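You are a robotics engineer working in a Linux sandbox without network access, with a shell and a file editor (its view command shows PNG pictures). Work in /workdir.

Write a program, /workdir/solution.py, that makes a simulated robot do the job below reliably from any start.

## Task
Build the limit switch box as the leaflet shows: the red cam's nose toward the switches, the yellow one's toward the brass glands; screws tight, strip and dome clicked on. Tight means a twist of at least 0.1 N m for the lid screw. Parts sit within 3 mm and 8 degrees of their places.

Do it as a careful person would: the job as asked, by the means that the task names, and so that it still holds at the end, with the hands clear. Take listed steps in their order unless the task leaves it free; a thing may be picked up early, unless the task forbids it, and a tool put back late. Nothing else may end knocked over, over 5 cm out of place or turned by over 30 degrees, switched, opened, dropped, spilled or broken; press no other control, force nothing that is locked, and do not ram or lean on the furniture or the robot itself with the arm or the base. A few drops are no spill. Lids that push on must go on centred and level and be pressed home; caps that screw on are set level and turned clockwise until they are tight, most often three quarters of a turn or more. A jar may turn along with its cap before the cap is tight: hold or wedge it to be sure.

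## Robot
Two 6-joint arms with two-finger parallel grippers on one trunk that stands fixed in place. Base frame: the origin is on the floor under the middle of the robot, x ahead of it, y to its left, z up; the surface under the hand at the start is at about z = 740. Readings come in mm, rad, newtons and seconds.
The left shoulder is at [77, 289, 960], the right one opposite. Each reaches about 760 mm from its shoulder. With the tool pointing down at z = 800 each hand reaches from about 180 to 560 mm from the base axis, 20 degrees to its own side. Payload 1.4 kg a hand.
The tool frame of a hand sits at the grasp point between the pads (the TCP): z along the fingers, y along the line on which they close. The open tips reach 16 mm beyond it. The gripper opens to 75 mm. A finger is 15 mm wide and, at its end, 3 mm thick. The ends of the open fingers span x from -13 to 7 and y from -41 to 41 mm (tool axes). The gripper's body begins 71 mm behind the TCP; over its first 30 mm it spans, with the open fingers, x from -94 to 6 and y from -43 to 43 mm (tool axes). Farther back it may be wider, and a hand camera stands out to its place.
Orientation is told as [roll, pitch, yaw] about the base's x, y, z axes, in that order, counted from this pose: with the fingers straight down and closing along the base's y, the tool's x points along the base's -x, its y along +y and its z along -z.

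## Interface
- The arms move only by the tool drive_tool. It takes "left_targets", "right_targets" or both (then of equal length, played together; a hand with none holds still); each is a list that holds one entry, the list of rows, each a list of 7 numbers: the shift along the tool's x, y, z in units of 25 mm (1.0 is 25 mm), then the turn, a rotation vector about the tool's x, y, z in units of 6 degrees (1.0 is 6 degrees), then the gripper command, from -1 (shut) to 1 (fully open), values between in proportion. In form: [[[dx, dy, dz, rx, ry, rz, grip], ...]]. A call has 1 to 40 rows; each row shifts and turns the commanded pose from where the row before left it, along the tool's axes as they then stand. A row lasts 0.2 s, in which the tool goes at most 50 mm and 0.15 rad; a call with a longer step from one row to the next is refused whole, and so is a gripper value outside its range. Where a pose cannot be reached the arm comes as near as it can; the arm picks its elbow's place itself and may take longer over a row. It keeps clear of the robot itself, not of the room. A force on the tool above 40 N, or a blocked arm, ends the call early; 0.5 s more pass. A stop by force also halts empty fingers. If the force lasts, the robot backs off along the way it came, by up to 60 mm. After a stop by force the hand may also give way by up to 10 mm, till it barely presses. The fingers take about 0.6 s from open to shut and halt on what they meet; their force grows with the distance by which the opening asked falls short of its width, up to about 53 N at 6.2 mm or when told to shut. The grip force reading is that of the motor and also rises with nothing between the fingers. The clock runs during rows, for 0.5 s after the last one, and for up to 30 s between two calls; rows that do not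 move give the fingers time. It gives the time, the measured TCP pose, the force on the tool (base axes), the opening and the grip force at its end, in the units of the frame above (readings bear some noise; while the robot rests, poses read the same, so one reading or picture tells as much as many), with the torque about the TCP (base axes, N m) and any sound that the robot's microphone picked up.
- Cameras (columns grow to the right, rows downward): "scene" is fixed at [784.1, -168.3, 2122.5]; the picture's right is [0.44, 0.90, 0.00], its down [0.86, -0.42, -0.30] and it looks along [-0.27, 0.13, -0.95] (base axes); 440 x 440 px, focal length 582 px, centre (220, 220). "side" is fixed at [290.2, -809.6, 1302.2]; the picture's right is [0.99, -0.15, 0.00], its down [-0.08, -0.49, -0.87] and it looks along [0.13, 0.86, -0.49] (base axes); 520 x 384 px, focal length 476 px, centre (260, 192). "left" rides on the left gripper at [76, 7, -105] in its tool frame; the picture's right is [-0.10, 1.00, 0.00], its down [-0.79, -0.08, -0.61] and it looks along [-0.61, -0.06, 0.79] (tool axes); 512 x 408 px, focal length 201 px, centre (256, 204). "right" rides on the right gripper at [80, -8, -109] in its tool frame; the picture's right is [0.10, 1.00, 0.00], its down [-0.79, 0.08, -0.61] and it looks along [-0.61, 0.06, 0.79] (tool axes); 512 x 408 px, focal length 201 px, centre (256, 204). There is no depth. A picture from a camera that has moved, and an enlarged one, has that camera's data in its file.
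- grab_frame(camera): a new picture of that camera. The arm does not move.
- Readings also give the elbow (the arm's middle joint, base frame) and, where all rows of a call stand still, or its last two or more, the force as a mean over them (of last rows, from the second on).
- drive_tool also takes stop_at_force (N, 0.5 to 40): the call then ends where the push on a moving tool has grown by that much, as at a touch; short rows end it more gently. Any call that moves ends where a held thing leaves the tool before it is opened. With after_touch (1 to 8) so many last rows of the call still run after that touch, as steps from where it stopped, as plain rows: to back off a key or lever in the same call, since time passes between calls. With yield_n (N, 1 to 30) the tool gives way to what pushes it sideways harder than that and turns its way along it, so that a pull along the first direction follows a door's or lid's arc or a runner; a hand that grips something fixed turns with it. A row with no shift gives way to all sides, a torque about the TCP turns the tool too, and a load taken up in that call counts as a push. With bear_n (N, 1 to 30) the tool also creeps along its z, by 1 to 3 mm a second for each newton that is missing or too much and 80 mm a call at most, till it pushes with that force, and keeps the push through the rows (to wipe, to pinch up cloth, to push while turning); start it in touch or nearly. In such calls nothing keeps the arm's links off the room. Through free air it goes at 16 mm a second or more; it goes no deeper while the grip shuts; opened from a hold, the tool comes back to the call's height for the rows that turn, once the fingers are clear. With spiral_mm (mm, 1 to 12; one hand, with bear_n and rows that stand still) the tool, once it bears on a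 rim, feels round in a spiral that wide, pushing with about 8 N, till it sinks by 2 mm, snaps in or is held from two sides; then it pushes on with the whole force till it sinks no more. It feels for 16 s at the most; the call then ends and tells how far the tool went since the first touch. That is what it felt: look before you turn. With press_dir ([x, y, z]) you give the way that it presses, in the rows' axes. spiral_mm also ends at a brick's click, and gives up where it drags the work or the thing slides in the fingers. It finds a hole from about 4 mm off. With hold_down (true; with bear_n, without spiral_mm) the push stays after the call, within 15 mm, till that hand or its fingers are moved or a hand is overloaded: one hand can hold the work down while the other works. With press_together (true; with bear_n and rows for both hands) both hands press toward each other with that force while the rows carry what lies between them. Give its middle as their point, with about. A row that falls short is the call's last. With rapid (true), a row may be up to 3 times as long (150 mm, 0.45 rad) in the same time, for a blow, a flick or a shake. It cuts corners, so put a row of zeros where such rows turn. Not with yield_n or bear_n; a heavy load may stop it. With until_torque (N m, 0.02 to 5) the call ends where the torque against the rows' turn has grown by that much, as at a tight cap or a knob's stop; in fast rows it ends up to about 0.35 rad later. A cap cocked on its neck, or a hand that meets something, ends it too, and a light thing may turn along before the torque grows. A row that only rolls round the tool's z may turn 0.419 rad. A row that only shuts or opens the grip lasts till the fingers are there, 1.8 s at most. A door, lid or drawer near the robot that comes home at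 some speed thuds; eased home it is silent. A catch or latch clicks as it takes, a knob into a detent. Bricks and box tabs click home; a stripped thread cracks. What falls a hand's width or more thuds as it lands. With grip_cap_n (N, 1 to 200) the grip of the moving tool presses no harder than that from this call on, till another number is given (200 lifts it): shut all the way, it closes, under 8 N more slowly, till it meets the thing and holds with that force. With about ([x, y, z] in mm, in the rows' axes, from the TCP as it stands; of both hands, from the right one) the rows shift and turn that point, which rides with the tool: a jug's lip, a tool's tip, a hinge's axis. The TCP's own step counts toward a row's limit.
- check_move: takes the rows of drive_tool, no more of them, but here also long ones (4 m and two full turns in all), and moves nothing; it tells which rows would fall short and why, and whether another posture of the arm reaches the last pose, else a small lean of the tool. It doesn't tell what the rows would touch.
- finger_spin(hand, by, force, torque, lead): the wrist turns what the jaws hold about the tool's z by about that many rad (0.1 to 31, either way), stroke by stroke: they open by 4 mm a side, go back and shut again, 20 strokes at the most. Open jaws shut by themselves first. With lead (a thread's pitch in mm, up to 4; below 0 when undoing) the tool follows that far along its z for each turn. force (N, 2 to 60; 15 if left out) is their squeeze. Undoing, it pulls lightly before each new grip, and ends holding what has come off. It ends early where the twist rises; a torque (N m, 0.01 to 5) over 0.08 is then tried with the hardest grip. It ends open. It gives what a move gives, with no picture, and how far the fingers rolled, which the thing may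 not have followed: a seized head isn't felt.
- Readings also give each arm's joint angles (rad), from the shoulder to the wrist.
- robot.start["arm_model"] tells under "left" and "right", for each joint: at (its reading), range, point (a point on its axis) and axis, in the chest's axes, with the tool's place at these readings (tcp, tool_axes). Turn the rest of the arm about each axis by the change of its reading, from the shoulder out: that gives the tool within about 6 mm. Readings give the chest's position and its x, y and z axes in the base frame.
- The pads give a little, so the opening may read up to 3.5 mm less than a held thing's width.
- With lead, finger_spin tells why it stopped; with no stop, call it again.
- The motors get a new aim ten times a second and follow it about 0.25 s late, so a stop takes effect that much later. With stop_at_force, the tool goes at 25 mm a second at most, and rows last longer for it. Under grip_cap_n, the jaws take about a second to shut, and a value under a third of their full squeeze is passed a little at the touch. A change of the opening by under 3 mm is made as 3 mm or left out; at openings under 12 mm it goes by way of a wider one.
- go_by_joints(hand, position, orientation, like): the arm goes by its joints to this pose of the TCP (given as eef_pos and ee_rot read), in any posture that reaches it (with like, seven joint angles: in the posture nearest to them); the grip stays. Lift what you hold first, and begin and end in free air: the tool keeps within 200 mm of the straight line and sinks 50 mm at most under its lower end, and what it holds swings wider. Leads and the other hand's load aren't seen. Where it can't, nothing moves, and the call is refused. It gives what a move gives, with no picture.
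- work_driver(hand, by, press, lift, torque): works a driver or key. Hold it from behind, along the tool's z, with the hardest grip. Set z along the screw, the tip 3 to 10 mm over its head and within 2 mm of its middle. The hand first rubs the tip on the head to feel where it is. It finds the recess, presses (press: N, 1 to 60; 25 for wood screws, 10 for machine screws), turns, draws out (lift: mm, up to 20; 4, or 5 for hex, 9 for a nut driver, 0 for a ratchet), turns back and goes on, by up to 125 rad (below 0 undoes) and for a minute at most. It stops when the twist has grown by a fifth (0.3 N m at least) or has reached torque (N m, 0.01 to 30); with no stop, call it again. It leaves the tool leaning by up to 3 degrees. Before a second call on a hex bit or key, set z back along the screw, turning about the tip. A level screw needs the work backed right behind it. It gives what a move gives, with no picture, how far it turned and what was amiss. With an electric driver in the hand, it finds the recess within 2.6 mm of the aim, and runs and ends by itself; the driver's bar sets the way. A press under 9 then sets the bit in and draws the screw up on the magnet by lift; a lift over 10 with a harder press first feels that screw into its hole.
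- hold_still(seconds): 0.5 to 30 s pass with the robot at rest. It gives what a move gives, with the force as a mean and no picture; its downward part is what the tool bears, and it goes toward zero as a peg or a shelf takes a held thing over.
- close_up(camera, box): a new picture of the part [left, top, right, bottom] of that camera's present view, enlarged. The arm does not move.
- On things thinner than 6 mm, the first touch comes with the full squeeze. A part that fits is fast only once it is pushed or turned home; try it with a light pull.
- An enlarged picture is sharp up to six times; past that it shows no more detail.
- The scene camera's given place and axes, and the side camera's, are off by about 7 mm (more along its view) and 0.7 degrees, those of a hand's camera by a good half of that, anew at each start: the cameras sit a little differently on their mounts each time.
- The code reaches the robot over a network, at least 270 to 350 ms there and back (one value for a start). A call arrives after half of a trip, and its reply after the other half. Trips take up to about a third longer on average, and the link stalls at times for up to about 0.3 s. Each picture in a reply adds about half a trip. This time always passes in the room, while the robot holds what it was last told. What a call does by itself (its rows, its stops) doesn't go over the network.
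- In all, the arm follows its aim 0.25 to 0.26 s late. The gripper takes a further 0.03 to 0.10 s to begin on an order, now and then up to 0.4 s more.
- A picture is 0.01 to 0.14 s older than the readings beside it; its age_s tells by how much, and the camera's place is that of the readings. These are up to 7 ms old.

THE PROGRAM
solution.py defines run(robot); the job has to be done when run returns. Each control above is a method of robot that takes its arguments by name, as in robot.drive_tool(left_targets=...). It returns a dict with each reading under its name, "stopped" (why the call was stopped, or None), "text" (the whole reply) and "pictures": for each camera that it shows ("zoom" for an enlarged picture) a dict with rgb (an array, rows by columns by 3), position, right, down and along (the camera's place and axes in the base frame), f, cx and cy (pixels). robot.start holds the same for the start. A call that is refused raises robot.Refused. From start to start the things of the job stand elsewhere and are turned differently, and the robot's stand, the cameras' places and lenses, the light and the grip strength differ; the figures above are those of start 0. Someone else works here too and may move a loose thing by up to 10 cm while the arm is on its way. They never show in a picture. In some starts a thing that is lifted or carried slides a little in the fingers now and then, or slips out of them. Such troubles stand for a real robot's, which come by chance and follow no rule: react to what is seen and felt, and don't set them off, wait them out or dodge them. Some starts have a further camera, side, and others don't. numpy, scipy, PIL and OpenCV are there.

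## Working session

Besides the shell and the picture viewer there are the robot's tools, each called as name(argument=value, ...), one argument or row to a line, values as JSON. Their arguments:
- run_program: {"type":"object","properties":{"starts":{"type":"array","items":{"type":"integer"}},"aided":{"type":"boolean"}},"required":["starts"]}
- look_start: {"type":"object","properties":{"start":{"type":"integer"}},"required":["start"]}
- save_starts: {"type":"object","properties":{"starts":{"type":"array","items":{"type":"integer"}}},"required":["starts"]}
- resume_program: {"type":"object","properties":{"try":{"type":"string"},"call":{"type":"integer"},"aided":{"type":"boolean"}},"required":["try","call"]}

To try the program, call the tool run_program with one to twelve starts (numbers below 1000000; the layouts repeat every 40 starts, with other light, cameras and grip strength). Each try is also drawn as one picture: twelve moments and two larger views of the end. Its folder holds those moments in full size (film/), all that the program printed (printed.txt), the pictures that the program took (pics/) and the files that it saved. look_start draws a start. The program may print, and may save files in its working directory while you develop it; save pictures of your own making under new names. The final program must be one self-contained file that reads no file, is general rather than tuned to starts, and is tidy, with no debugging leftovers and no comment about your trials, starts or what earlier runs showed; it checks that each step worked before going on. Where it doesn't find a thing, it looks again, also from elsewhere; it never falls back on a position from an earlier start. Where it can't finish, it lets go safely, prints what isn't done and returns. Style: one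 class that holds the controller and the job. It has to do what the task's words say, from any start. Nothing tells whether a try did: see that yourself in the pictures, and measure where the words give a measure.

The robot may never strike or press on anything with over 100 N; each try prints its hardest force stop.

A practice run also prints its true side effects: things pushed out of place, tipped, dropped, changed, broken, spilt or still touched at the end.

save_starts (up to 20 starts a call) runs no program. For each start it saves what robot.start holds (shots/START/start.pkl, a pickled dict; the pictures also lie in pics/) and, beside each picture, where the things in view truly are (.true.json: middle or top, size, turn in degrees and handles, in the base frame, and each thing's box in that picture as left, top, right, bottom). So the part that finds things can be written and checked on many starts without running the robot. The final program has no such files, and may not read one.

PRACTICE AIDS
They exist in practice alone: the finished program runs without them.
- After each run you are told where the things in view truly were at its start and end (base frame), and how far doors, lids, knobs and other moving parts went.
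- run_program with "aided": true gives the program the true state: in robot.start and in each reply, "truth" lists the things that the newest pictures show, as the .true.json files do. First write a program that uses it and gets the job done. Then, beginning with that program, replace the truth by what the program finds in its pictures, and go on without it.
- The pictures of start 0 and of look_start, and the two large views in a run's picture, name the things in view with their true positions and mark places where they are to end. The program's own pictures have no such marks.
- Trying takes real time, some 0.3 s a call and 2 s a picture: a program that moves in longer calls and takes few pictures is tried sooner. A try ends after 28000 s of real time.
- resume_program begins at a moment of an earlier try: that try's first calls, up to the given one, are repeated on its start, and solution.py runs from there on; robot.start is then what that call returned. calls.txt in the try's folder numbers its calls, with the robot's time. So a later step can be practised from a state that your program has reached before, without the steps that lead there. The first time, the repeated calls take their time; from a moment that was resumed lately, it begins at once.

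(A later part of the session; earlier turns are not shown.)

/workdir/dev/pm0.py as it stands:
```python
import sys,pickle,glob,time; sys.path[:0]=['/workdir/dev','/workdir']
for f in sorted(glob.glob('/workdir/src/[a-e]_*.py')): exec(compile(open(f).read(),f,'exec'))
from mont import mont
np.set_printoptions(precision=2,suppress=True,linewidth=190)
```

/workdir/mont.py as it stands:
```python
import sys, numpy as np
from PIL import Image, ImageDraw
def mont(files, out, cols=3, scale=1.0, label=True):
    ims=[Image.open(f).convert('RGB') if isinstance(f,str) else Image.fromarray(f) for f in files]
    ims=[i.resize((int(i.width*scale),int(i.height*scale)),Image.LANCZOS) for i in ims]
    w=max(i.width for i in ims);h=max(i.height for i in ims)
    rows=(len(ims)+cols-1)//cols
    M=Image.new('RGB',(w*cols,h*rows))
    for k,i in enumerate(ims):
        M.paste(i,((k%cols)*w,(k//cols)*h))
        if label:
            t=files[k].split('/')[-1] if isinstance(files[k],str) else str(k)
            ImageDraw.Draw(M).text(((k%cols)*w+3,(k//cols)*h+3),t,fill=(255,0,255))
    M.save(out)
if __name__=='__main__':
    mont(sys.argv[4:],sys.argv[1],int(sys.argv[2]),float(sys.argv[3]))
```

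```bash
cd /workdir; cat src/f_robot.py
```

```text
class Assembler:
    """Builds the limit switch box with both arms, guided by the cameras on the hands."""

    def __init__(self, robot):
        self.robot, self.now = robot, robot.start
        chest, pictures = np.array(robot.start['chest position']), robot.start['pictures']
        self.arms = {hand: arm_geometry(robot.start['arm_model'][hand], chest) for hand in HANDS}
        self.lens = {hand: make_view(pictures[hand], camera_pose(pictures[hand])) for hand in HANDS}
        self.tints = {hand: table_tint(self.lens[hand]) for hand in HANDS}
        self.stated_mount = {hand: inverse(self.read(hand)) @ self.lens[hand]['camera'] for hand in HANDS}
        self.mount = dict(self.stated_mount)    # each camera's pose in the frame of its fingers
        self.aim = {hand: self.joints(hand) for hand in HANDS}  # where the joints are meant to be
        self.lead = dict.fromkeys(HANDS, np.zeros(6))           # how far beyond that the motors were told to go
        self.trim = dict.fromkeys(HANDS, np.zeros(6))           # the part of it that makes up for friction
        self.opening = dict.fromkeys(HANDS, WIDE)
        self.things = {}                        # by name: kind, pose X, and whether it is part of the box yet
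        self.load = None                        # what is carried: its hand, name, pose G in the hand and more
        self.unseen = ANYTHING                  # room that may hold things not yet found
        self.sightings = []                     # of the base, to learn the arms' errors from
        self.stations = {hand: [PARKED] for hand in HANDS}      # the postures of these sightings
        self.parked = set()
        self.tried = set()                      # parts that a hand has gone for
        self.mishaps = []                       # hands, and the poses at which they ran into trouble
        self.heard = ''                         # the replies to the last move
        self.dice = np.random.default_rng(0)

    # ------------------------------------------------------------ moving

    def read(self, hand):
        """The tool's pose as the motors read it."""
        roll, pitch, yaw = np.degrees(self.now[f'{hand}_ee_rot'])
        return pose(rot_z(yaw) @ rot_y(pitch) @ rot_x(roll) @ DOWN, self.now[f'{hand}_eef_pos'])

    def joints(self, hand):
        return backward(self.arms[hand], self.read(hand))[0]

    def tool(self, hand):
        """Where the tool truly is."""
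        return true_pose(self.arms[hand], self.read(hand))

    def width(self, hand):
        return self.now[f'{hand}_grip_width']

    def held(self, hand):
        return self.load if self.load and self.load['hand'] == hand else None

    def drive(self, hand, q, press=0.0, **options):
        """Drives through rows of motor angles, bearing the load and pressing down by so many N."""
        arm, load = self.arms[hand], self.held(hand)
        leads = self.trim[hand] + ((KINDS[load['kind']]['weight'] if load else 0) - press) * wind_up(arm, q)
        ramp = np.linspace(self.lead[hand], leads[0], int(np.abs(leads[0] - self.lead[hand]).max() / 0.015 + 1.7))
        path = forward(arm, np.vstack([self.aim[hand] + ramp, q + leads]))[0]
        rows = [np.round([*(step[:3, 3] / 25), *(np.degrees(rotvec(step)) / 6), self.opening[hand] / 37.5 - 1], 5).tolist()
                for step in inverse(path[:-1]) @ path[1:]]
        self.parked.discard(hand)
        self.heard = ''
        for first in range(0, len(rows), 40):
            self.now = self.robot.drive_tool(**{f'{hand}_targets': [rows[first:first + 40]]}, **options)
            self.heard += self.now['text']
            cut_short = self.now['stopped'] or 'out of reach' in self.now['text']
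            if cut_short:
                break
        self.aim[hand] = self.joints(hand) if cut_short else q[-1]
        self.lead[hand] = leads[-1] * (not self.now['stopped'])
        emptied = 'left the tool' in self.heard
        if load:
            self.things[load['name']]['X'] = self.tool(hand) @ load['G']
            self.move_box(self.things['base']['X'])
            if emptied or self.width(hand) < 0.4 * load['width']:
                self.load = None
                raise RuntimeError(f"the {load['name']} slipped out of the fingers")
        if cut_short and not (emptied and np.abs(self.aim[hand] - q[-1]).max() < 0.04):
            raise RuntimeError(f'the {hand} arm was stopped on its way')

    def glide(self, hand, goal, pace=10.0, sway=0.0, calm=0):
        """Moves the aim in a straight line, by pace mm a row and circling by sway mm.

        In calm rows more the circling dies away, which leaves each joint in the middle of its play.
        """
        arm = self.arms[hand]
        here = true_pose(arm, forward(arm, self.aim[hand])[0])
        step = gap(here, goal)
        count = int(size(step, 200) / pace) + 1
        path = np.array([nudged(here, step * min((k + 1) / count, 1)) for k in range(count + calm + 1)])
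        self.drive(hand, motor_joints(arm, shifted(path, circling(np.r_[np.full(count, sway), 2 * 0.85 ** np.arange(calm), 0])))[0])

    def reach(self, hand, goal, within=1.5, pace=10.0):
        """Glides through free air, and comes to rest at the goal."""
        for _ in range(3):
            self.glide(hand, goal, pace, calm=9)
            miss = size(gap(self.tool(hand), goal), 40)
            self.trim[hand] = np.clip(self.trim[hand] + 0.8 * (self.aim[hand] - self.joints(hand)), -0.02, 0.02)
            if miss < within:
                return
        if miss > within + 3:
            raise RuntimeError(f'the {hand} hand did not get where it should')

    def set_grip(self, hand, opening, **options):
        self.opening[hand] = min(opening, WIDE)
        self.stand_still(hand, 2, **options)
        if self.now['stopped']:
            self.stand_still(hand, 3)

    def stand_still(self, hand, count, **options):
        self.drive(hand, np.tile(self.aim[hand], (count, 1)), **options)

    def press(self, hand, force):
        """Pushes straight down with this force, from where the tool stands."""
        q = self.joints(hand)
        self.aim[hand], self.lead[hand], self.trim[hand] = q, self.lead[hand] + self.aim[hand] - q, np.zeros(6)
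        self.stand_still(hand, 3, press=force)

    def rub(self, hand, middle, radius):
        """Presses lightly, and spirals out from this pose of the tool and back."""
        path = shifted(np.tile(middle, (20, 1, 1)), circling(np.interp(range(20), [0, 3, 8, 18, 19], [1, 1, radius, 0.8, 0])))
        self.drive(hand, motor_joints(self.arms[hand], path)[0], press=2.0)

    def obstacles(self, but=()):
        if self.load:
            but = [*but, *(self.fitted() if self.load['name'] == 'base' else [self.load['name']])]
        return [(thing['X'], KINDS[thing['kind']]['blocks']) for name, thing in self.things.items() if name not in but]

    def arm_balls(self, hand, q, own):
        """Balls round hand and arm at these motor angles: as they truly lie, and as the robot's own guard takes them to lie."""
        X, links = link_balls(self.arms[hand], np.array([q + joint_errors(self.arms[hand], q), q]))
        return np.concatenate([carried(X, own), links], -2)

    def room(self, hand, q, own=None, but=(), alone=True):
        """The arm's clearance at rows of motor angles.

        With own, the hand's balls for work among the things, only what has been seen counts.
        """
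        if len(q) > BATCH:
            return np.concatenate([self.room(hand, half, own, but, alone) for half in np.array_split(q, 2)])
        fixed = TRUNK
        if own is None:
            own, fixed = hand_balls(self.width(hand)), np.vstack([TRUNK, self.unseen])
            if self.held(hand):
                own = np.vstack([carried(self.load['G'], filling(KINDS[self.load['kind']]['blocks'])), own])
        balls = self.arm_balls(hand, q, own)
        large = balls[..., len(own) - len(GRIPPER):, :]
        rooms = [clearance(balls[0], [(np.eye(4), fixed), *self.obstacles(but)]), clearance(balls[1], [(np.eye(4), GUARDED)], 0),
                 between(large[0, :, :16], large[0, :, -10:-3]) + 15]
        if not alone:
            other = HANDS[hand == 'left']
            others = self.arm_balls(other, self.joints(other)[None], hand_balls(WIDE)[-30:])
            rooms += [*(between(large, others) - [[0], [GUARD]])]
        return np.min(rooms, 0)

    def route(self, hand, goal):
        """Motor angles that lead clear of everything to the goal, close together; or None."""
        arm, ends = self.arms[hand], np.array([self.aim[hand], goal])
        places, rooms = forward(arm, ends)[0][:, :3, 3], self.room(hand, ends, alone=False)

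        def length(step):
            return np.linalg.norm(step * [500, 500, 400, 250, 200, 130], axis=-1)

        def line(a, b, pitch):
            return np.linspace(a, b, int(length(b - a) / pitch) + 2)

        def spare(q):
            away = np.linalg.norm(forward(arm, q)[0][:, None, :3, 3] - places, axis=-1)
            return self.room(hand, q, alone=False) - np.minimum((rooms - 2 + 0.2 * away).min(1), MARGIN)

        raised = np.array([motor_joints(arm, shifted(true_pose(arm, forward(arm, end)[0]), lift * UP))[0]
                           for lift in (30, 70, 120, 180) for end in ends])
        back = np.vstack([ends + lean * np.array([0, -1, 0.2, 0.8, 0, 0]) for lean in (0.15, 0.35, 0.6)])
        folded = np.array([(turn, lean, 1.5 - 0.5 * lean, 1.2 - 0.5 * lean, 0, end[5] / 2) for end in ends
                           for turn in np.linspace(*ends[:, 0], 3) for lean in (0, -0.3)])
        for strays in (0, 40, 150, 250):
            lifted = np.vstack([raised, back, folded[:strays]])
            share = self.dice.uniform(0, 1, (strays, 1))
            a, b = lifted[self.dice.integers(len(lifted), size=(2, strays))]
            nodes = np.vstack([lifted, a + share * (b - a) + self.dice.normal(0, 0.2, (strays, 6))])
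            nodes = np.clip(nodes, arm['limits'][:, 0] + 0.06, arm['limits'][:, 1] - 0.06)
            nodes = nodes[(nodes[:, 2] > arm['bend'] + 0.35) & (spare(nodes) > 0)]
            way = shortest_way(np.vstack([ends, nodes]), length, lambda a, b: spare(line(a, b, 14)).min() > 0)
            if way is not None:
                return np.vstack([line(a, b, 7)[:-1] for a, b in zip(way, way[1:])] + [goal])
        return None

    def travel(self, hand, goal):
        """Goes to these motor angles, the slower the nearer to things. Tells whether there was a way."""
        self.park(HANDS[hand == 'left'])
        return self.follow(hand, self.route(hand, goal))

    def go_to(self, hand, goal, alone=True):
        """Goes to this pose of the tool. Unless it is to work alone, the other arm stays where it is."""
        q, slack = motor_joints(self.arms[hand], goal)
        if slack < -0.03 or not (self.travel(hand, q) if alone else self.follow(hand, self.route(hand, q))):
            self.mishaps.append((hand, goal))
            raise RuntimeError(f'the {hand} arm found no way')

    def follow(self, hand, way):
        if way is None:
            return False
        X = forward(self.arms[hand], way)[0]
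        steps = np.array([gap(a, b) for a, b in zip(X, X[1:])])
        pace = np.clip(self.room(hand, way[1:]), 10, 36)
        rows = np.cumsum(np.r_[0, np.maximum(np.linalg.norm(steps[:, :3], axis=1),
                                             np.linalg.norm(steps[:, 3:], axis=1) * 280) / pace + 1e-6])
        marks = np.linspace(0, rows[-1], int(rows[-1]) + 2)[1:]
        self.trim[hand] = np.zeros(6)
        self.drive(hand, np.array([np.interp(marks, rows, angles) for angles in way.T]).T)
        return True

    def park(self, hand):
        """Takes an idle arm out to its own side."""
        if hand not in self.parked:
            goal = PARKED * [1 if hand == 'left' else -1, 1, 1, 1, 1, 1]
            if not self.follow(hand, self.route(hand, goal)):
                raise RuntimeError(f'no way to park the {hand} arm')
            self.parked.add(hand)
```

```bash
cd /workdir; cat src/e_space.py src/g_sight.py
```

```text
# ---------------------------------------------------------------- keeping clear
# An obstacle is a pose and its blocks. What moves is a set of balls: rows of centre and radius.

WIDE = 75.0     # the gripper's full opening
FAR = 40.0      # clearances are told up to this
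MARGIN = 20.0   # the clearance kept on longer moves
HOVER = 72.0    # how far above a part on the table such a move ends
REGRIP = 4.0    # the cost of putting a part down to take it anew
BATCH = 600     # the most poses that are checked at once
PAD_POINTS = [(0, 6), (0, 4), (0, 2), (3, 4), (3.5, 2.5), (-3, 4)]     # across the pad, and from its end
PARKED = np.array([1.1, 0.1, 1.45, 1.4, 0, 0])
ANYTHING = np.array([block(400, 900, 700, 1020, x=830), block(400, 900, 700, 880, x=500)])
LOW_THINGS = np.array([block(400, 900, 700, 788, x=500), *[block(200, 200, 700, 870, 890, s * 640) for s in BOTH]])
TRUNK = np.array([block(125, 440, 785, 855, x=38), post(50, 855, 1700, x=-35),
                  *[post(55, 855, 1010, 60, s * 289) for s in BOTH]])
GUARD = 7.0     # how far the robot's own guard keeps an arm from the rest of the robot
GUARDED = TRUNK + GUARD * np.array([0, 0, 0, 0, 0, 1, 1])


def distance(blocks, points):
    """Signed distance from each point to the nearest of the blocks."""
    def beyond(a, b):
        return np.hypot(np.maximum(a, 0), np.maximum(b, 0)) + np.minimum(np.maximum(a, b), 0)

    d = np.abs(points[..., None, :] - blocks[:, :3]) - blocks[:, 3:6]
    return beyond(beyond(d[..., 0], d[..., 1]) - blocks[:, 6], d[..., 2]).min(-1)


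def bounds(blocks):
    half = blocks[:, 3:6] + blocks[:, 6:] * [1, 1, 0]
    return (blocks[:, :3] - half).min(0), (blocks[:, :3] + half).max(0)


def clearance(balls, obstacles, floor=TABLE):
    """For each set of balls, the least gap to the floor and the obstacles."""
    centres, radii = balls[..., :3], balls[..., 3]
    room = np.minimum((centres[..., 2] - radii).min(1) - floor, FAR)
    low_end, high_end = centres - radii[..., None] - FAR, centres + radii[..., None] + FAR
    for X, blocks in obstacles:
        low, high = bounds(blocks)
        middle, half = apply(X, (low + high) / 2), np.abs(X[:3, :3]) @ (high - low) / 2
        sets, which = np.nonzero(low_end[..., 2] < middle[2] + half[2])
        near = ((low_end[sets, which] < middle + half) & (high_end[sets, which] > middle - half)).all(1)
        sets, which = sets[near], which[near]
        np.minimum.at(room, sets, distance(blocks, apply(inverse(X), centres[sets, which])) - radii[sets, which])
    return room


def between(balls, others):
    """For each set of balls, the least gap to the other balls."""
    a, b = balls[..., :, None, :].astype(np.float32), others[..., None, :, :].astype(np.float32)
    apart = np.sqrt(sum((a[..., k] - b[..., k]) ** 2 for k in range(3)))
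    return (apart - a[..., 3] - b[..., 3]).min((-1, -2))


def carried(X, balls):
    """Balls that ride on each of the poses X."""
    centres = balls[:, :3] @ np.swapaxes(X[..., :3, :3], -1, -2) + X[..., None, :3, 3]
    return np.concatenate([centres, np.broadcast_to(balls[:, 3:], centres.shape[:-1] + (1,))], -1)


def filling(blocks):
    """Balls that roughly fill the blocks."""
    balls = []
    for row in blocks:
        half = row[3:6] + row[6] * np.array([1, 1, 0])
        radius = np.clip(half.min(), 4, 16)
        steps = [np.linspace(-h, h, int(np.ceil(h / radius)) + 1) for h in np.maximum(half - radius, 0)]
        centres = np.stack(np.meshgrid(*steps), -1).reshape(-1, 3) + row[:3]
        balls.append(np.c_[centres, np.full(len(centres), radius)])
    return np.vstack(balls)


GRIPPER = np.array([*[(x, y, -82, 17) for x in (-80, -56, -32, -8) for y in (-30, 0, 30)],
                    (-87, 0, -100, 28), (20, 0, -122, 18), (50, 0, -120, 18), (85, 0, -115, 32),
                    *[(-44, 0, z, 38) for z in (-110, -140, -170)]], float)


@functools.lru_cache(64)
def hand_balls(opening):
    """The hand in the tool's frame; the last ones are the gripper's body and the camera."""
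    balls = []
    for z, back, inner, outer, count in [(14.8, -7.8, 0, 2.4, 4), (11, -11, 0, 3.2, 5), (6, -16, 0.4, 4.2, 5),
                                         (0, -22, 1, 5.4, 6), (-8, -32, 1.6, 7.4, 7), (-18, -44, 1, 12, 5),
                                         (-30, -60, 1, 18, 5), (-45, -94, 2, 25, 5), (-60, -94, 0, 26, 5)]:
        radius = (outer - inner) / 2
        balls += [(x, s * (opening + outer + inner) / 2, z, radius)
                  for x in np.linspace(back + radius, 6.5 - radius, count) for s in BOTH]
    return np.vstack([balls, GRIPPER])


def straddles(name, tools, widths):
    """Which of the tool's poses in a part's frame leave the fingers clear of it, a little wider than these widths."""
    fits = np.zeros(len(tools), bool)
    for width in set(widths):
        for these in np.array_split(np.flatnonzero(widths == width), (widths == width).sum() // BATCH + 1):
            balls = carried(tools[these], hand_balls(width + 3))
            fits[these] = clearance(balls, [(np.eye(4), KINDS[name]['blocks'])], -np.inf) > 0.2
    return fits


@functools.cache
def holds(name, askew=False):
    """The ways to hold a kind of part: the tool's poses in the part's frame, the part's width there, and a cost.

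    Askew holds are not square to its faces. They will do to fetch it out of a tight spot.
    """
    if askew:
        dice, count = np.random.default_rng(0), 40000 // len(KINDS[name]['twins'])
        index, skews = dice.integers(len(holds(name)[0]), size=count), dice.uniform(-0.45, 0.45, (3, count))
        skews *= dice.uniform(0.3, 1, count)
        tools, widths, costs = (column[index] for column in holds(name))
        turns = axis_turns(0, skews[0]) @ axis_turns(1, skews[1]) @ axis_turns(2, skews[2])
        tools, widths = tools @ pose(turns, 12 * UP) @ pose(at=-12 * UP), np.round(widths)
        costs = costs + 30 * (skews[0] ** 2 + skews[2] ** 2)
        for _ in range(4):
            widths += 3 * ~straddles(name, tools, widths)
    else:
        ways = []
        for centre, line, width, cost in KINDS[name]['grips']:
            across = unit(cross(line, UP if abs(line[2]) < 0.9 else np.array([1.0, 0, 0])))
            for side, turn, (aside, depth) in itertools.product(BOTH, range(0, 360, 15), PAD_POINTS):
                along = rot(line * np.radians(turn)) @ across
                R = np.c_[cross(side * line, along), side * line, along]
                ways.append((pose(R, centre - R @ [aside, 0, 16 - depth]), width,
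                             cost + 0.07 * (6 - depth) ** 2 + 0.02 * aside ** 2))
        tools, widths, costs = (np.array(column) for column in zip(*ways))
    fits = straddles(name, tools, widths)
    return tools[fits], widths[fits], costs[fits]


def driver_hold(tilt):
    """The tool's pose on the driver's sides, tilted from its axis so that the camera is on the side of the tip."""
    R = rot_y(tilt) @ rot_x(180)
    return pose(R, np.interp(tilt, [30, 40, 50, 55], [150, 144, 132, 129]) * UP - 8 * R[:, 2])


def leaning(G):
    """By how many degrees a screw at G in the tool's frame points away from the camera's side."""
    return np.degrees(np.arctan2(G[..., 0, 2], -G[..., 2, 2]))


def leant(G, lean):
    """A screw's pose G, swung about its head to this lean."""
    head = pose(at=apply(G, HEAD * UP))
    return head @ pose(axis_turns(1, np.radians(leaning(G) - lean))) @ inverse(head) @ G


def upward(tools):
    """Straight up from each tool, but slanting away from the robot's shelf where that is near."""
    return unit(UP + np.clip((230 - tools[..., :1, 3]) / 70, 0, 0.8) * [1, 0, 0])


def way_out(tools):
    """The way that is nearest to upward for each tool, with the fingers moving in their own plane."""
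    up, line = upward(tools), tools[..., :3, 1]
    return unit(up - (up * line).sum(-1, keepdims=True) * line)


def drawn_back(tool, by, name):
    """The tool drawn back from a thing: upward, but endwise from the driver, which stands higher than the fingers."""
    return shifted(tool, by * (-1.4 * tool[:3, 2] if name == 'driver' else way_out(tool)))


def link_balls(arm, q):
    """Tool poses for the true joint angles q, and balls round upper arm, forearm and wrist."""
    X, chain = forward(arm, q)
    shoulder, elbow, pitch, wrist = np.moveaxis(chain, -2, 0)
    motor = (axis_turns(2, q[..., 0]) @ axis_turns(1, q[..., 1:4].sum(-1) - np.pi))[..., :, 0]
    forearm = (axis_turns(2, q[..., 0]) @ axis_turns(1, q[..., 1:3].sum(-1)))[..., :, 2] * arm['fore'] * np.cos(arm['bend'])
    centres = [shoulder + t * (elbow - shoulder) for t in (0.5, 0.75, 1)]
    centres += [pitch - t * forearm for t in (1, 0.75, 0.5, 0.25, 0)] + [wrist + 35 * motor, wrist + 70 * motor]
    radii = np.broadcast_to(np.array([45, 45, 55, 45, 42, 40, 40, 50, 45, 45])[:, None], q.shape[:-1] + (10, 1))
    return X, np.concatenate([np.stack(centres, -2), radii], -1)


def shortest_way(nodes, length, is_free):
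    """The shortest chain of free straight steps from the first node to the second, or None."""
    cost, checked = length(nodes[:, None] - nodes) + 20, set()
    for _ in range(150):
        before = dijkstra(cost, indices=0, return_predecessors=True)[1]
        if before[1] < 0:
            break
        way = [1]
        while way[-1]:
            way.append(before[way[-1]])
        for a, b in zip(way, way[1:]):
            if (a, b) not in checked and not is_free(nodes[a], nodes[b]):
                cost[a, b] = cost[b, a] = np.inf
                break
            checked.add((a, b))
        else:
            return nodes[way[::-1]]
    return None

    # ------------------------------------------------------------ looking

    def look(self, hand, point, radius):
        """An enlarged picture of what lies within radius of the point."""
        lens = dict(self.lens[hand], camera=self.tool(hand) @ self.mount[hand])
        across = swing(UP, point - lens['camera'][:3, 3])
        pixels = project(lens, point + np.c_[ring(radius, n=8), np.zeros(8)] @ across.T)
        frame = np.array(lens['rgb'].shape[1::-1])
        half = frame / 2 * np.clip((np.ptp(pixels, axis=0) / frame).max(), 1 / 6, 1)
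        middle = np.clip((pixels.min(0) + pixels.max(0)) / 2, half, frame - half)
        box = [int(round(edge)) for edge in np.r_[middle - half, middle + half]]
        picture = self.robot.close_up(camera=hand, box=box)['pictures']['zoom']
        read = camera_pose(picture) @ inverse(self.stated_mount[hand])
        tool = true_pose(self.arms[hand], read)
        blockers = np.vstack([fingers_at(round(self.width(hand)))['faces'], prism(rect(52, 60, -44), -100, -62)['faces']])
        view = make_view(picture, tool @ self.mount[hand])
        view['tint'][:2] = self.tints[hand]
        return dict(view, blockers=apply(tool, blockers), hand=hand, read=read, tool=tool)

    def vantage(self, hands, point, span, wish, but=()):
        """Takes a hand's camera to where it sees the point from span mm away, and tells which hand.

        wish gives a cost to rows of viewing directions and motor angles.
        """
        options = []
        for hand in hands:
            arm, count = self.arms[hand], 700
            outward = np.arctan2(*(point - arm['root'])[1::-1])
            pitch, lean, roll, aside, ahead, far = self.dice.uniform(-1, 1, (6, count))
            R = (axis_turns(2, outward) @ axis_turns(1, pitch - 0.2) @ axis_turns(0, 0.7 * lean)
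                 @ axis_turns(2, 1.9 * roll) @ DOWN)
            along = (R @ unit(np.c_[-0.2 + 0.06 * ahead, 0.25 * aside, np.ones(count)])[..., None])[..., 0]
            eyes = point - along * span * (1 + 0.15 * far[:, None])
            q, slack = motor_joints(arm, pose(R, eyes - R @ self.mount[hand][:3, 3]))
            cost = wish(along, q) + 0.1 * np.linalg.norm(q - self.joints(hand), axis=1) + 0.4 * (hand in self.parked)
            best = [k for k in np.argsort(cost) if slack[k] > 0.06][:160]
            if best:
                sight = np.linspace(eyes[best], point - 15 * along[best], 16, axis=1)
                sight = np.concatenate([sight, np.broadcast_to(np.linspace(10, 5, 16)[:, None], (len(best), 16, 1))], -1)
                free = (self.room(hand, q[best]) > MARGIN) & (
                    clearance(sight, [(np.eye(4), TRUNK), *self.obstacles(but)], 0) > 0)
                options += [(cost[k], hand, q[k]) for k in np.array(best)[free]]
        for _, hand, q in sorted(options, key=lambda option: option[0])[:5]:
            if self.travel(hand, q):
                return hand
        return None

    def facing(self, view, but=()):
        """The view with the known things in it as blockers."""
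        eye, faces = view['camera'][:3, 3], [view['blockers'], prism(rect(125, 440, 38), 785, 855)['faces']]
        middle, corner = rays(view, [np.array(view['rgb'].shape[1::-1]) / 2, (0, 0)])
        for other, thing in self.things.items():
            low, high = bounds(KINDS[thing['kind']]['blocks'])
            toward = apply(thing['X'], (low + high) / 2) - eye
            extent = np.degrees(np.linalg.norm(high - low) / 2 / np.linalg.norm(toward))
            if other not in (*but, *PLATES) and angle(toward, middle) < angle(corner, middle) + extent:
                faces.append(apply(thing['X'], model_of(thing['kind'])['faces']))
        return dict(view, blockers=np.vstack(faces))

    # ------------------------------------------------------------ getting to know the arms

    def measure_fingers(self, hand):
        """Finds how the camera sits on the hand, from pictures of the open fingers before the table."""
        views, side = [], 1 if hand == 'left' else -1
        for turn in (0.5, -0.1, -0.6):
            self.travel(hand, np.array([side * turn, 0.15, 1.45, 1.45, 0, -side * turn]))
            view = self.look(hand, apply(self.tool(hand), [-10, 0, 0]), 55)
            views.append(dict(moved_view(view, inverse(view['tool'])), blockers=np.zeros((0, 4, 3))))
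        fingers, ray = fingers_at(round(self.width(hand))), -unit(self.mount[hand][:3, 3])
        middle = fingers['point'].mean(0)
        guesses = [pose(at=apply(X, middle) - middle) for depth in range(-20, 21, 5)
                   for X in search(fingers, [pose(at=depth * ray)], views[0], 20, 1)]
        X, score, _ = best_fit(fingers, guesses, views, 5, prior=(np.eye(4), firmness(12, 0.33)))
        self.note('fingers', hand, score, gap(np.eye(4), X))
        if score > 0.4:
            self.mount[hand] = inverse(X) @ self.mount[hand]
        return score > 0.4

    def sight_base(self, hand, span):
        """Looks at the base from a posture unlike the earlier ones, and fits the arms' errors anew."""
        def wish(along, q):
            novelty = np.min([np.linalg.norm((q - earlier) * [2, 2, 2, 1, 1, 0.6], axis=1) for earlier in stations], 0)
            return 4 * np.maximum(along[:, 2] + 0.7, 0) - np.minimum(novelty, 2)

        base, model, stations = self.things['base'], model_of('base'), self.stations[hand]
        middle = apply(base['X'], 50 * UP)
        if not self.vantage([hand], middle, span, wish, ['base']):
            return False
        reach = 110 if len(stations) < 3 else 45
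        stations.append(self.joints(hand))
        view = self.facing(self.look(hand, middle, 90 + reach), ['base'])
        guesses = search(model, [base['X'] @ pose(rot_z(turn)) for turn in (-10, 0, 10)], view, reach, 3)
        if not guesses:
            return False
        X = best_fit(model, guesses, [view], 10, 0.8, hops=3)[0]
        view = self.facing(self.look(hand, apply(X, 50 * UP), 95), ['base'])
        half_turn = pose(rot_z(180))
        fits = [best_fit(model, [X @ turn], [view], 4, 0.35, hops=4) for turn in (np.eye(4), half_turn)]
        X, score = max((fits[0][0], fits[0][1]), (fits[1][0] @ half_turn, fits[1][1]), key=lambda fit: fit[1])
        self.note('sight', hand, fits[0][1], fits[1][1], gap(base['X'], X))
        if score < 0.4:
            return False
        base['lead'] += fits[0][1] - fits[1][1]
        self.sightings.append((hand, view['read'], inverse(view['tool']) @ X))
        base['X'], misses = calibrate(self.arms, self.sightings, base['X'])
        self.note('misses', np.abs(misses).mean(0), np.abs(misses).max(0))
        return True

    def learn_arms(self, span, count):
        for hand in HANDS[::-1]:
            seen = sum(self.sight_base(hand, span) for _ in range(count))
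            if seen < count - 1 and sum(self.sight_base(hand, span) for _ in range(count)) + seen < count - 1:
                raise LookupError(f'the {hand} camera lost sight of the base')
```

```bash
cd /workdir; cat dev/lg.sh; cat dev/full.py; cat build.sh; W=200 dev/lg.sh 037_start56 | tail -30
```

```text
#!/bin/bash
# lg.sh run [pattern to drop]
grep -v "${2:- load \| box }" /workdir/runs/$1/log.txt | sed 's/ cpu[0-9]*//; s/  */ /g' | cut -c1-${W:-150}

TRIES = 5
_persist, _drive = Assembler.persist, Assembler.drive


def persist(self, action, *args):
    try:
        return _persist(self, action, *args)
    except (RuntimeError, LookupError) as e:
        self.note('FAILED', args, e)
        if action.__name__ not in ('fit', 'tighten'): raise
        _persist(self, self.recover)


def drive(self, *a, **k):
    if self.robot.t > 2500: raise SystemError('time cap')
    return _drive(self, *a, **k)


Assembler.persist, Assembler.drive = persist, drive
_print = print
def print(*a, **k):
    if k or not a[0].startswith('Mishap'): _print(*a, **k)


def run(robot):
    a = Assembler(Spy(robot))
    try:
        a.build()
    except Exception:
        a.note(traceback.format_exc()); print('CRASHED')
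#!/bin/bash
# build.sh [experiment]: dev build, or the final file with no argument
cd /workdir
if [ -z "$1" ]; then cat src/[a-y]_*.py | grep -v 'self\.note(' > solution.py; else cat src/[a-y]_*.py dev/tail.py dev/$1.py > solution.py; fi
python3 -c "import ast;ast.parse(open('/workdir/solution.py').read())"
[8 16s] fingers left 0.6 [-1.26 -1.73 -4.8 0. 0. 0. ]
[15 31s] fingers right 0.56 [-1.49 -5.93 -1.92 0.01 -0. -0. ]
[19 40s] candidates base [(1.45, array([467., 117.])), (0.47, array([ 548., -163.])), (-0.57, array([478., 288.]))]
[19 40s] large base 0.9 [506.76 121.39 719.56] -163.32
[22 43s] sight right 0.7 0.57 [ 2.23 6.49 -5.34 0.01 0.01 0. ]
[22 43s] misses [0.01 0. 0.02 0.04 0.09 0. ] [0.01 0. 0.02 0.04 0.09 0. ]
[25 52s] sight right 0.66 0.53 [-2.63 1.24 6.32 0.01 -0.01 0. ]
[25 52s] misses [0.08 0.64 0.37 0.18 0.16 0.12] [0.08 0.64 0.39 0.35 0.2 0.13]
[28 56s] sight right 0.68 0.54 [ 0.7 0.72 0.63 0. -0. -0. ]
[28 56s] misses [0.23 0.43 0.37 0.25 0.46 0.17] [0.35 0.67 0.57 0.39 0.64 0.26]
[31 59s] sight right 0.66 0.53 [-0.08 0.64 -0.97 0. 0. 0. ]
[31 59s] misses [0.17 0.31 0.44 0.17 0.38 0.18] [0.31 0.63 1.02 0.25 0.73 0.29]
[36 75s] sight left 0.67 0.55 [ -5.63 -11.21 1.79 -0.02 -0.01 -0.02]
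[36 75s] misses [0.14 0.24 0.36 0.15 0.33 0.15] [0.3 0.63 1.03 0.26 0.73 0.29]
[39 81s] sight left 0.65 0.53 [-0.67 -4.79 2.15 -0.01 -0.01 0.01]
[39 81s] misses [0.23 0.31 0.37 0.34 0.31 0.29] [0.67 0.63 0.96 0.99 0.95 0.79]
[42 90s] sight left 0.66 0.54 [-0.51 2.01 0.09 -0. 0. -0. ]
[42 90s] misses [0.32 0.47 0.32 0.31 0.25 0.3 ] [0.83 1.16 0.93 0.96 1.04 0.84]
[45 95s] sight left 0.67 0.57 [-0.1 0.89 0.74 -0.01 0. 0. ]
[45 95s] misses [0.31 0.55 0.37 0.39 0.32 0.39] [0.86 0.9 0.92 1.12 1.06 1. ]
[45 95s] STATE find_the_base
[52 110s] candidates driver in its stand [(1.15, array([629., 338.]))]
[52 110s] large driver in its stand 1.03 [576.36 314.54 738.47] -174.48
[52 110s] flat leaflet 0.6 [676.92 15.85 740.31] 7.36
[52 110s] FAILED () the right camera lost sight of the base
```

```bash
cd /workdir; cat src/h_survey.py; cat dev/tail.py; cat dev/fake.py; grep -n "^def " -A6 dev/pm.py | head -90
```

```text
    # ------------------------------------------------------------ finding the things

    def taken(self, places, margin=0, but=PLATES):
        """Which of the places lie within a known thing."""
        return clearance(np.c_[places, np.full(len(places), margin)][:, None], self.obstacles(but), 0) < 0

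    def scan(self, places, span, radius, slope=-1.0):
        """Pictures of the table round each of the places, as cells: view, centre and reach."""
        cells = []
        for place in np.array(places, float):
            hand = self.vantage(HANDS if abs(place[1]) < 200 else [HANDS[int(place[1] < 0)]], place, span,
                                lambda along, q: 3 * np.abs(along[:, 2] - slope), list(self.things))
            if hand:
                cells.append((self.look(hand, place, radius), place, 0.85 * radius))
        return cells

    def scan_table(self, shift=0):
        rows = [[(x + shift / 2, y + shift, TABLE + 8) for x in (255, 435, 615)[::1 - 2 * (k % 2)]]
                for k, y in enumerate(range(540, -541, -180))]
        return self.scan(sum(rows, []), 370, 125)

    def candidates(self, kind_, cells, tries):
        """Likely poses of a kind of thing in these cells, best first."""
        radius, found = model_of(kind_)['radius'], []
        places = [(heat, place, view) for view, centre, reach in cells for heat, place in leads(kind_, view, centre, reach)]
        for heat, place, view in sorted(places, key=lambda lead: -lead[0]):
            if len(found) < tries and not self.taken([place - 4 * UP], 6)[0] and all(
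                    np.linalg.norm(place - earlier) > 0.5 * radius for *_, earlier in found):
                view = self.facing(view)
                if in_sight(view, place[None] + 8 * UP)[0]:
                    evidence, X = recognise(kind_, view, place, 0.7 * radius)
                    found.append((evidence + heat, X, place))
        found.sort(key=lambda fit: -fit[0])
        self.note('candidates', kind_, [(round(float(e), 2), p[:2].round()) for e, X, p in found[:5]])
        return [X for merit, X, _ in found if merit > 0.3]

    def inspect(self, name):
        """Looks closely at a thing from two sides, and fits its pose. Tells whether it is what it seemed."""
        thing, views, ways = self.things[name], [], []
        kind_, model = thing['kind'], model_of(thing['kind'])
        telling = KINDS[kind_]['telling']
        beneath = self.fitted() if thing['X'][2, 3] > TABLE + 35 else []

        def wish(along, q):
            cost = 4 * np.abs(along[:, 2] + 0.78)
            if ways:
                return cost + 5 * np.maximum(along @ ways[0] - 0.45, 0)
            return cost + (0 if telling is None else 3 * np.abs(np.abs(along @ thing['X'][:3, :3] @ telling) - 0.7))

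        for _ in range(2):
            middle = apply(thing['X'], model['middle'])
            hand = self.vantage(HANDS, middle, 215 + 1.2 * model['radius'], wish, [name, *beneath])
            if not hand:
                return False
            views.append(self.facing(self.look(hand, middle, 1.2 * model['radius'] + 18), [name]))
            ways.append(unit(middle - views[-1]['camera'][:3, 3]))
        quality, X, thing['firm'] = identify(kind_, thing['X'], views)
        thing['X'] = unspun(kind_, X, rot_z(np.degrees(np.arctan2(X[1, 2], X[0, 2]))))
        self.note('inspect', name, quality, apply(thing['X'], model['middle']), heading(thing['X']), angle(thing['X'][:3, 2], UP))
        middle = apply(thing['X'], model['middle'])
        return quality > KINDS[kind_]['least'] and not self.taken([middle], but=[name, *PLATES, *beneath])[0]

    def find(self, name, cells):
        """Tries the likely places of a part in these cells. Tells whether it was found."""
        kind_ = STEPS[name]['kind']
        self.things.pop(name, None)
        likely = self.candidates(kind_, cells, 8)
        for X in likely[:3] + likely[:1]:
            self.things[name] = dict(kind=kind_, X=X)
            if self.inspect(name):
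                return True
            del self.things[name]
        return False

    def seek(self, name, near=None):
        """Searches anew for a part: round where it was last, then all over the table."""
        self.things.pop(name, None)
        around = [] if near is None else [[(*near[:2], TABLE + 8)], np.c_[ring(130, *near[:2], 5), np.full(5, TABLE + 8)]]
        if not (any(self.find(name, self.scan(places, 370, 150)) for places in around)
                or any(self.find(name, self.scan_table(shift)) for shift in (0, 70))):
            raise LookupError(f'the {name} was not found')

    def find_large(self, kind_, cells):
        for X in self.candidates(kind_, cells, 4)[:1]:
            quality = max(judge(kind_, X, [view])[0] for view, *_ in cells)
            self.note('large', kind_, quality, X[:3, 3], heading(X))
            if quality > 0.6:
                self.things[kind_] = dict(kind=kind_, X=X, lead=0.0)
                return True
        return False

    def find_flat(self, kind_, cells):
        score, X = sweep(kind_, [view for view, *_ in cells], lambda places: self.taken(places, but=()))
        self.note('flat', kind_, score, X[:3, 3], heading(X))
        if score > 0.25:
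            self.things[kind_] = dict(kind=kind_, X=X)
        return score > 0.25

    def locate_base(self):
        """Learns how the cameras sit, finds the base, and roughly learns the errors of the arms on it."""
        for hand in HANDS:
            self.park(hand)
        for hand in HANDS if 'base' not in self.things else ():
            if not any(self.measure_fingers(hand) for _ in range(3)):
                raise LookupError(f'the {hand} camera does not show its fingers')
        if 'base' not in self.things and not any(
                self.find_large('base', self.scan([(x, y + shift, 790) for y in (-130, 130)], 400, 240))
                for x, shift in ((450, 0), (380, 60), (500, -200), (500, 200))):
            raise LookupError('the base was not found')
        self.learn_arms(380, 4)

    def locate_tall_things(self):
        """Finds the driver and the leaflet, so that the arms may come nearer to the table and be known better."""
        cells = []
        for slope in (-0.6, -0.7, -0.5):
            cells += self.scan([(660, y, 860) for y in (330, 80, -200)], 430, 300, slope)
            if (STOOD in self.things or self.find_large(STOOD, cells)) & (
                    'leaflet' in self.things or self.find_flat('leaflet', cells)):
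                break
        else:
            raise LookupError('the driver or the leaflet was not found')
        self.unseen = LOW_THINGS
        self.learn_arms(260, 3)
        if not any(self.inspect(STOOD) for _ in range(3)):
            raise LookupError('the driver was not found')
        X = self.things.pop(STOOD)['X']
        self.things.update(stand=dict(kind='stand', X=X), driver=dict(kind='driver', X=X @ IN_STAND, firm=firmness(3, 2)))
        if self.things['base']['lead'] < 0:
            self.things['base']['X'] = self.things['base']['X'] @ pose(rot_z(180))

    def locate_parts(self):
        cells = self.scan_table()
        for plate in PLATES:
            if plate not in self.things:
                self.find_flat(plate, cells)
        for name in sorted(STEPS, key=lambda name: -model_of(STEPS[name]['kind'])['radius']):
            self.find(name, cells)
        for name in STEPS:
            if name not in self.things:
                self.seek(name)


# ================================================================ DEV
import pickle, time, os, traceback
np.set_printoptions(precision=2, suppress=True, linewidth=200)
NAMES = {'switch box base': 'base', 'micro switch': 'switch', 'switch spacer': 'spacer', 'terminal strip': 'strip', 'switch box lid': 'lid',
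         'lid screw': 'screw', 'beacon drum': 'drum', 'clear dome': 'dome', 'electric cross screwdriver': 'driver', 'red cam': 'red cam',
         'yellow cam': 'yellow cam', 'leaflet': 'leaflet'}
LOG = open('log.txt', 'a')


class Spy:
    def __init__(s, robot):
        s.r, s.start, s.n, s.Refused, s.truth, s.t = robot, robot.start, 0, robot.Refused, {}, 0
        s.keep(robot.start)

    def keep(s, reply):
        if reply.get('truth'):
            s.truth = reply['truth']

    def __getattr__(s, name):
        def call(**k):
            r = getattr(s.r, name)(**k)
            s.n += 1
            s.keep(r)
            s.t = r.get('time', s.t)
            if name != 'close_up':
                opts = {a: b for a, b in k.items() if not a.endswith('_targets')}
                odd = [l for l in r['text'].split('\n') if not l.startswith(('time', 'left_', 'right_', 'chest', 'truth')) and 'joints allow' not in l and 'stops so far' not in l]
                if r.get('stopped') or opts or any(odd):
                    print(f'   [{s.n}]', name, opts, r.get('stopped'), ' | '.join(odd)[:300], file=LOG, flush=True)
            return r
        return call


def note(self, *a):
    if a[0] == 'DONE': save_state(self, a[1].replace('fit the ', '').replace(' ', '_')); return
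    print(f'[{self.robot.n} {self.robot.t:.0f}s cpu{time.process_time():.0f}]', *[round(float(x), 2) if isinstance(x, (float, np.floating)) else x for x in a], file=LOG, flush=True)


Assembler.note = note
_look = Assembler.look


def look(self, hand, point, radius):
    view = _look(self, hand, point, radius)
    view['n'] = self.robot.n
    os.makedirs('views', exist_ok=True)
    keep = {k: v for k, v in view.items() if k not in ('image', 'blurred', 'rgb')}
    keep.update(jpg=cv2.imencode('.png', view['rgb'], [cv2.IMWRITE_PNG_COMPRESSION, 1])[1], things=self.things, load=self.load, point=point, radius=radius,
                tag=getattr(self, 'tag', ''), truth=self.robot.truth,
                state={k: v for k, v in self.__dict__.items() if k not in ('robot', 'now', 'lens', 'sightings')})
    pickle.dump(keep, open(f'views/{self.robot.n:04d}.pkl', 'wb'))
    return view


Assembler.look = look


def save_state(self, label):
    state = {k: v for k, v in self.__dict__.items() if k not in ('robot', 'now')}
    pickle.dump((state, self.robot.n), open(f'state_{label}.pkl', 'wb'))
    self.note('STATE', label)


def truth_things(robot):
    out = {}
    for t in robot.start['truth']:
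        if t['name'] in NAMES:
            out.setdefault(NAMES[t['name']], []).append(t)
    return out


def restore(robot, path, view=None):
    a = Assembler.__new__(Assembler); a.__dict__.update(pickle.load(open(path, 'rb'))[0]); a.robot, a.now = robot, robot.start
    if not hasattr(a, 'aim'): a.aim = {h: a.read(h) for h in HANDS}
    a.mishaps = []
    if not hasattr(a, 'tried'): a.tried = set()
    if not hasattr(a, 'pull'): a.pull = dict.fromkeys(HANDS, 0)
    if 'stand' not in a.things:
        X = a.things['driver']['X']; a.things['stand'] = dict(kind='stand', X=X, firm=firmness(5, 3)); a.things['driver'] = dict(kind='driver', X=X @ IN_STAND, firm=firmness(5, 3))
    a.things['base'].setdefault('firm', firmness(2, 1))
    if view: a.__dict__.update(pickle.load(open(view, 'rb'))['state'])
    if not hasattr(a, 'lead'): a.aim = {h: a.joints(h) for h in HANDS}; a.lead = dict.fromkeys(HANDS, np.zeros(6)); a.trim = dict(a.lead)
    return a
# offline stand-in for the robot: moves only
from pm0 import *
for f in sorted(glob.glob('/workdir/src/[f-y]_*.py'))[:1]: pass
exec(compile(''.join(open(f).read() for f in sorted(glob.glob('/workdir/src/[f-y]_*.py'))),'cls','exec'))
from scipy.spatial.transform import Rotation as Rot
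class Fake:
    Refused=ValueError
    def __init__(s,k):
        s.start=pickle.load(open(f'/workdir/shots/{k}/start.pkl','rb')); s.now=dict(s.start); s.rows=0; s.calls=0
    def drive_tool(s,**k):
        s.now=dict(s.now); s.calls+=1
        for h in HANDS:
            if h+'_targets' in k:
                X=pose(Rot.from_euler('xyz',s.now[h+'_ee_rot']).as_matrix()@DOWN,s.now[h+'_eef_pos'])
                for r in k[h+'_targets'][0]:
                    assert np.linalg.norm(r[:3])<=2 and np.linalg.norm(r[3:6])*6<=8.59 or (np.linalg.norm(r[:5])<1e-6 and abs(r[5])<4),r
                    X=X@pose(rot(np.radians(r[3:6])*6),np.array(r[:3])*25); s.rows+=1
                s.now[h+'_eef_pos']=X[:3,3]; s.now[h+'_ee_rot']=Rot.from_matrix(X[:3,:3]@DOWN).as_euler('xyz'); s.now[h+'_grip_width']=(r[6]+1)*37.5
        return s.now
Assembler.note=lambda s,*a: None
5:def camof(p): return pose(np.array([p['right'],p['down'],p['along']]).T,p['position'])
6:def ortho(X):
7-    u,s,v=np.linalg.svd(X[:3,:3]); return pose(u@v,X[:3,3])
8:def draw(model,X,v,s=2,crop=None):
9-    im=cv2.resize(v['rgb'],None,fx=s,fy=s,interpolation=cv2.INTER_CUBIC)
10-    for m,x in (zip(model,X) if isinstance(model,list) else [(model,X)]):
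11-        i=visible_edges(m,x,v,100000)[0]
12-        for u in project(v,apply(x,m['point'][i])):
13-            cv2.circle(im,(int(((u[0]+.5)*s-.5)*16),int(((u[1]+.5)*s-.5)*16)),12,(255,0,255) ,-1,cv2.LINE_AA,4)
14-    return im
15:def refine(build,P,free,spacing,items,widths=(1.5,1,.7,.5,.35,.25,.2,.15),prior=1.0,verbose=True):
16-    """items: list of [X, [views]] ; each with its own free pose"""
17-    P=dict(P); P0=dict(P); n=len(free)
18-    for w in widths:
19-        M=shape(build(P),spacing); D=[]
20-        for k in free:
21-            Q=dict(P); Q[k]+=0.01; D.append((shape(build(Q),spacing,M['layout'])['point']-M['point'])/0.01)
--
42:def section(items,curve,ur,vr,ts,M=None,s=12,name=''):
43-    """edge evidence in the (u,v) section; curve(u,v,t)->xyz in the object's frame"""
44-    u=np.arange(ur[0]*s,ur[1]*s)/s; v=np.arange(vr[1]*s,vr[0]*s,-1)/s
45-    U,V=np.meshgrid(u[::2],v[::2]); acc=np.zeros(U.shape); cnt=np.zeros(U.shape)+1e-3
46-    for it in items:
47-        X=it[0]
48-        for w in it[1]:
--
66:def loaditems():
67-    D=pickle.load(open('/workdir/dev/kin.pkl','rb')); items=[]; cache={}
68-    for x in D:
69-        if x['run'] not in cache: cache={x['run']:pickle.load(open(f"/workdir/runs/{x['run']}/shots.pkl",'rb'))[0]}
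70-        p=cache[x['run']][x['n']]; v=make_view(p,x['C']); v['x']=x; items.append([x['X'],[v]])
71-    return items
72:def loadview(run,n):
73-    k=pickle.load(open(f'/workdir/runs/{run}/views/{n:04d}.pkl','rb')); rgb=cv2.imdecode(k.pop('jpg'),1)
74-    return dict(k,rgb=rgb,image=np.log(rgb.astype(np.float32)+12),blurred={})
75:def allviews(run,tag=None):
76-    out=[]
77-    for f in sorted(glob.glob(f'/workdir/runs/{run}/views/*.pkl')):
78-        if tag is None or pickle.load(open(f,'rb'))['tag']==tag: out.append(loadview(run,int(f[-8:-4])))
79-    return out
80:def state(run,label): return pickle.load(open(f'/workdir/runs/{run}/state_{label}.pkl','rb'))[0]
81:def at_view(run,n):
82-    """An Assembler in the state in which it took view n."""
83-    from fake import Assembler, Fake, Rot
84-    v=loadview(run,n); f=Fake(int(run.split('start')[1])%40); a=Assembler(f); a.__dict__.update(v['state'])
85-    for h in HANDS:
86-        X=v['read'] if h==v['hand'] else forward(a.arms[h],a.aim[h])[0]
87-        f.now[h+'_eef_pos']=X[:3,3]; f.now[h+'_ee_rot']=Rot.from_matrix(X[:3,:3]@DOWN).as_euler('xyz'); f.now[h+'_grip_width']=a.load['width'] if a.held(h) else a.opening[h]
--
91:def nearest(a,h,q,opening=20,n=3):
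92-    own=hand_balls(opening); b=a.arm_balls(h,q,own)[0]; out=[]
93-    for name,X,bl in [('trunk',np.eye(4),TRUNK)]+[(k,t['X'],KINDS[t['kind']]['blocks']) for k,t in a.things.items()]:
94-        d=distance(bl,apply(inverse(X),b[:,:3]))-b[:,3]; out.append((round(float(d.min()),1),name,int(d.argmin()-len(own)+len(GRIPPER))))
95-    return sorted(out)[:n]
```

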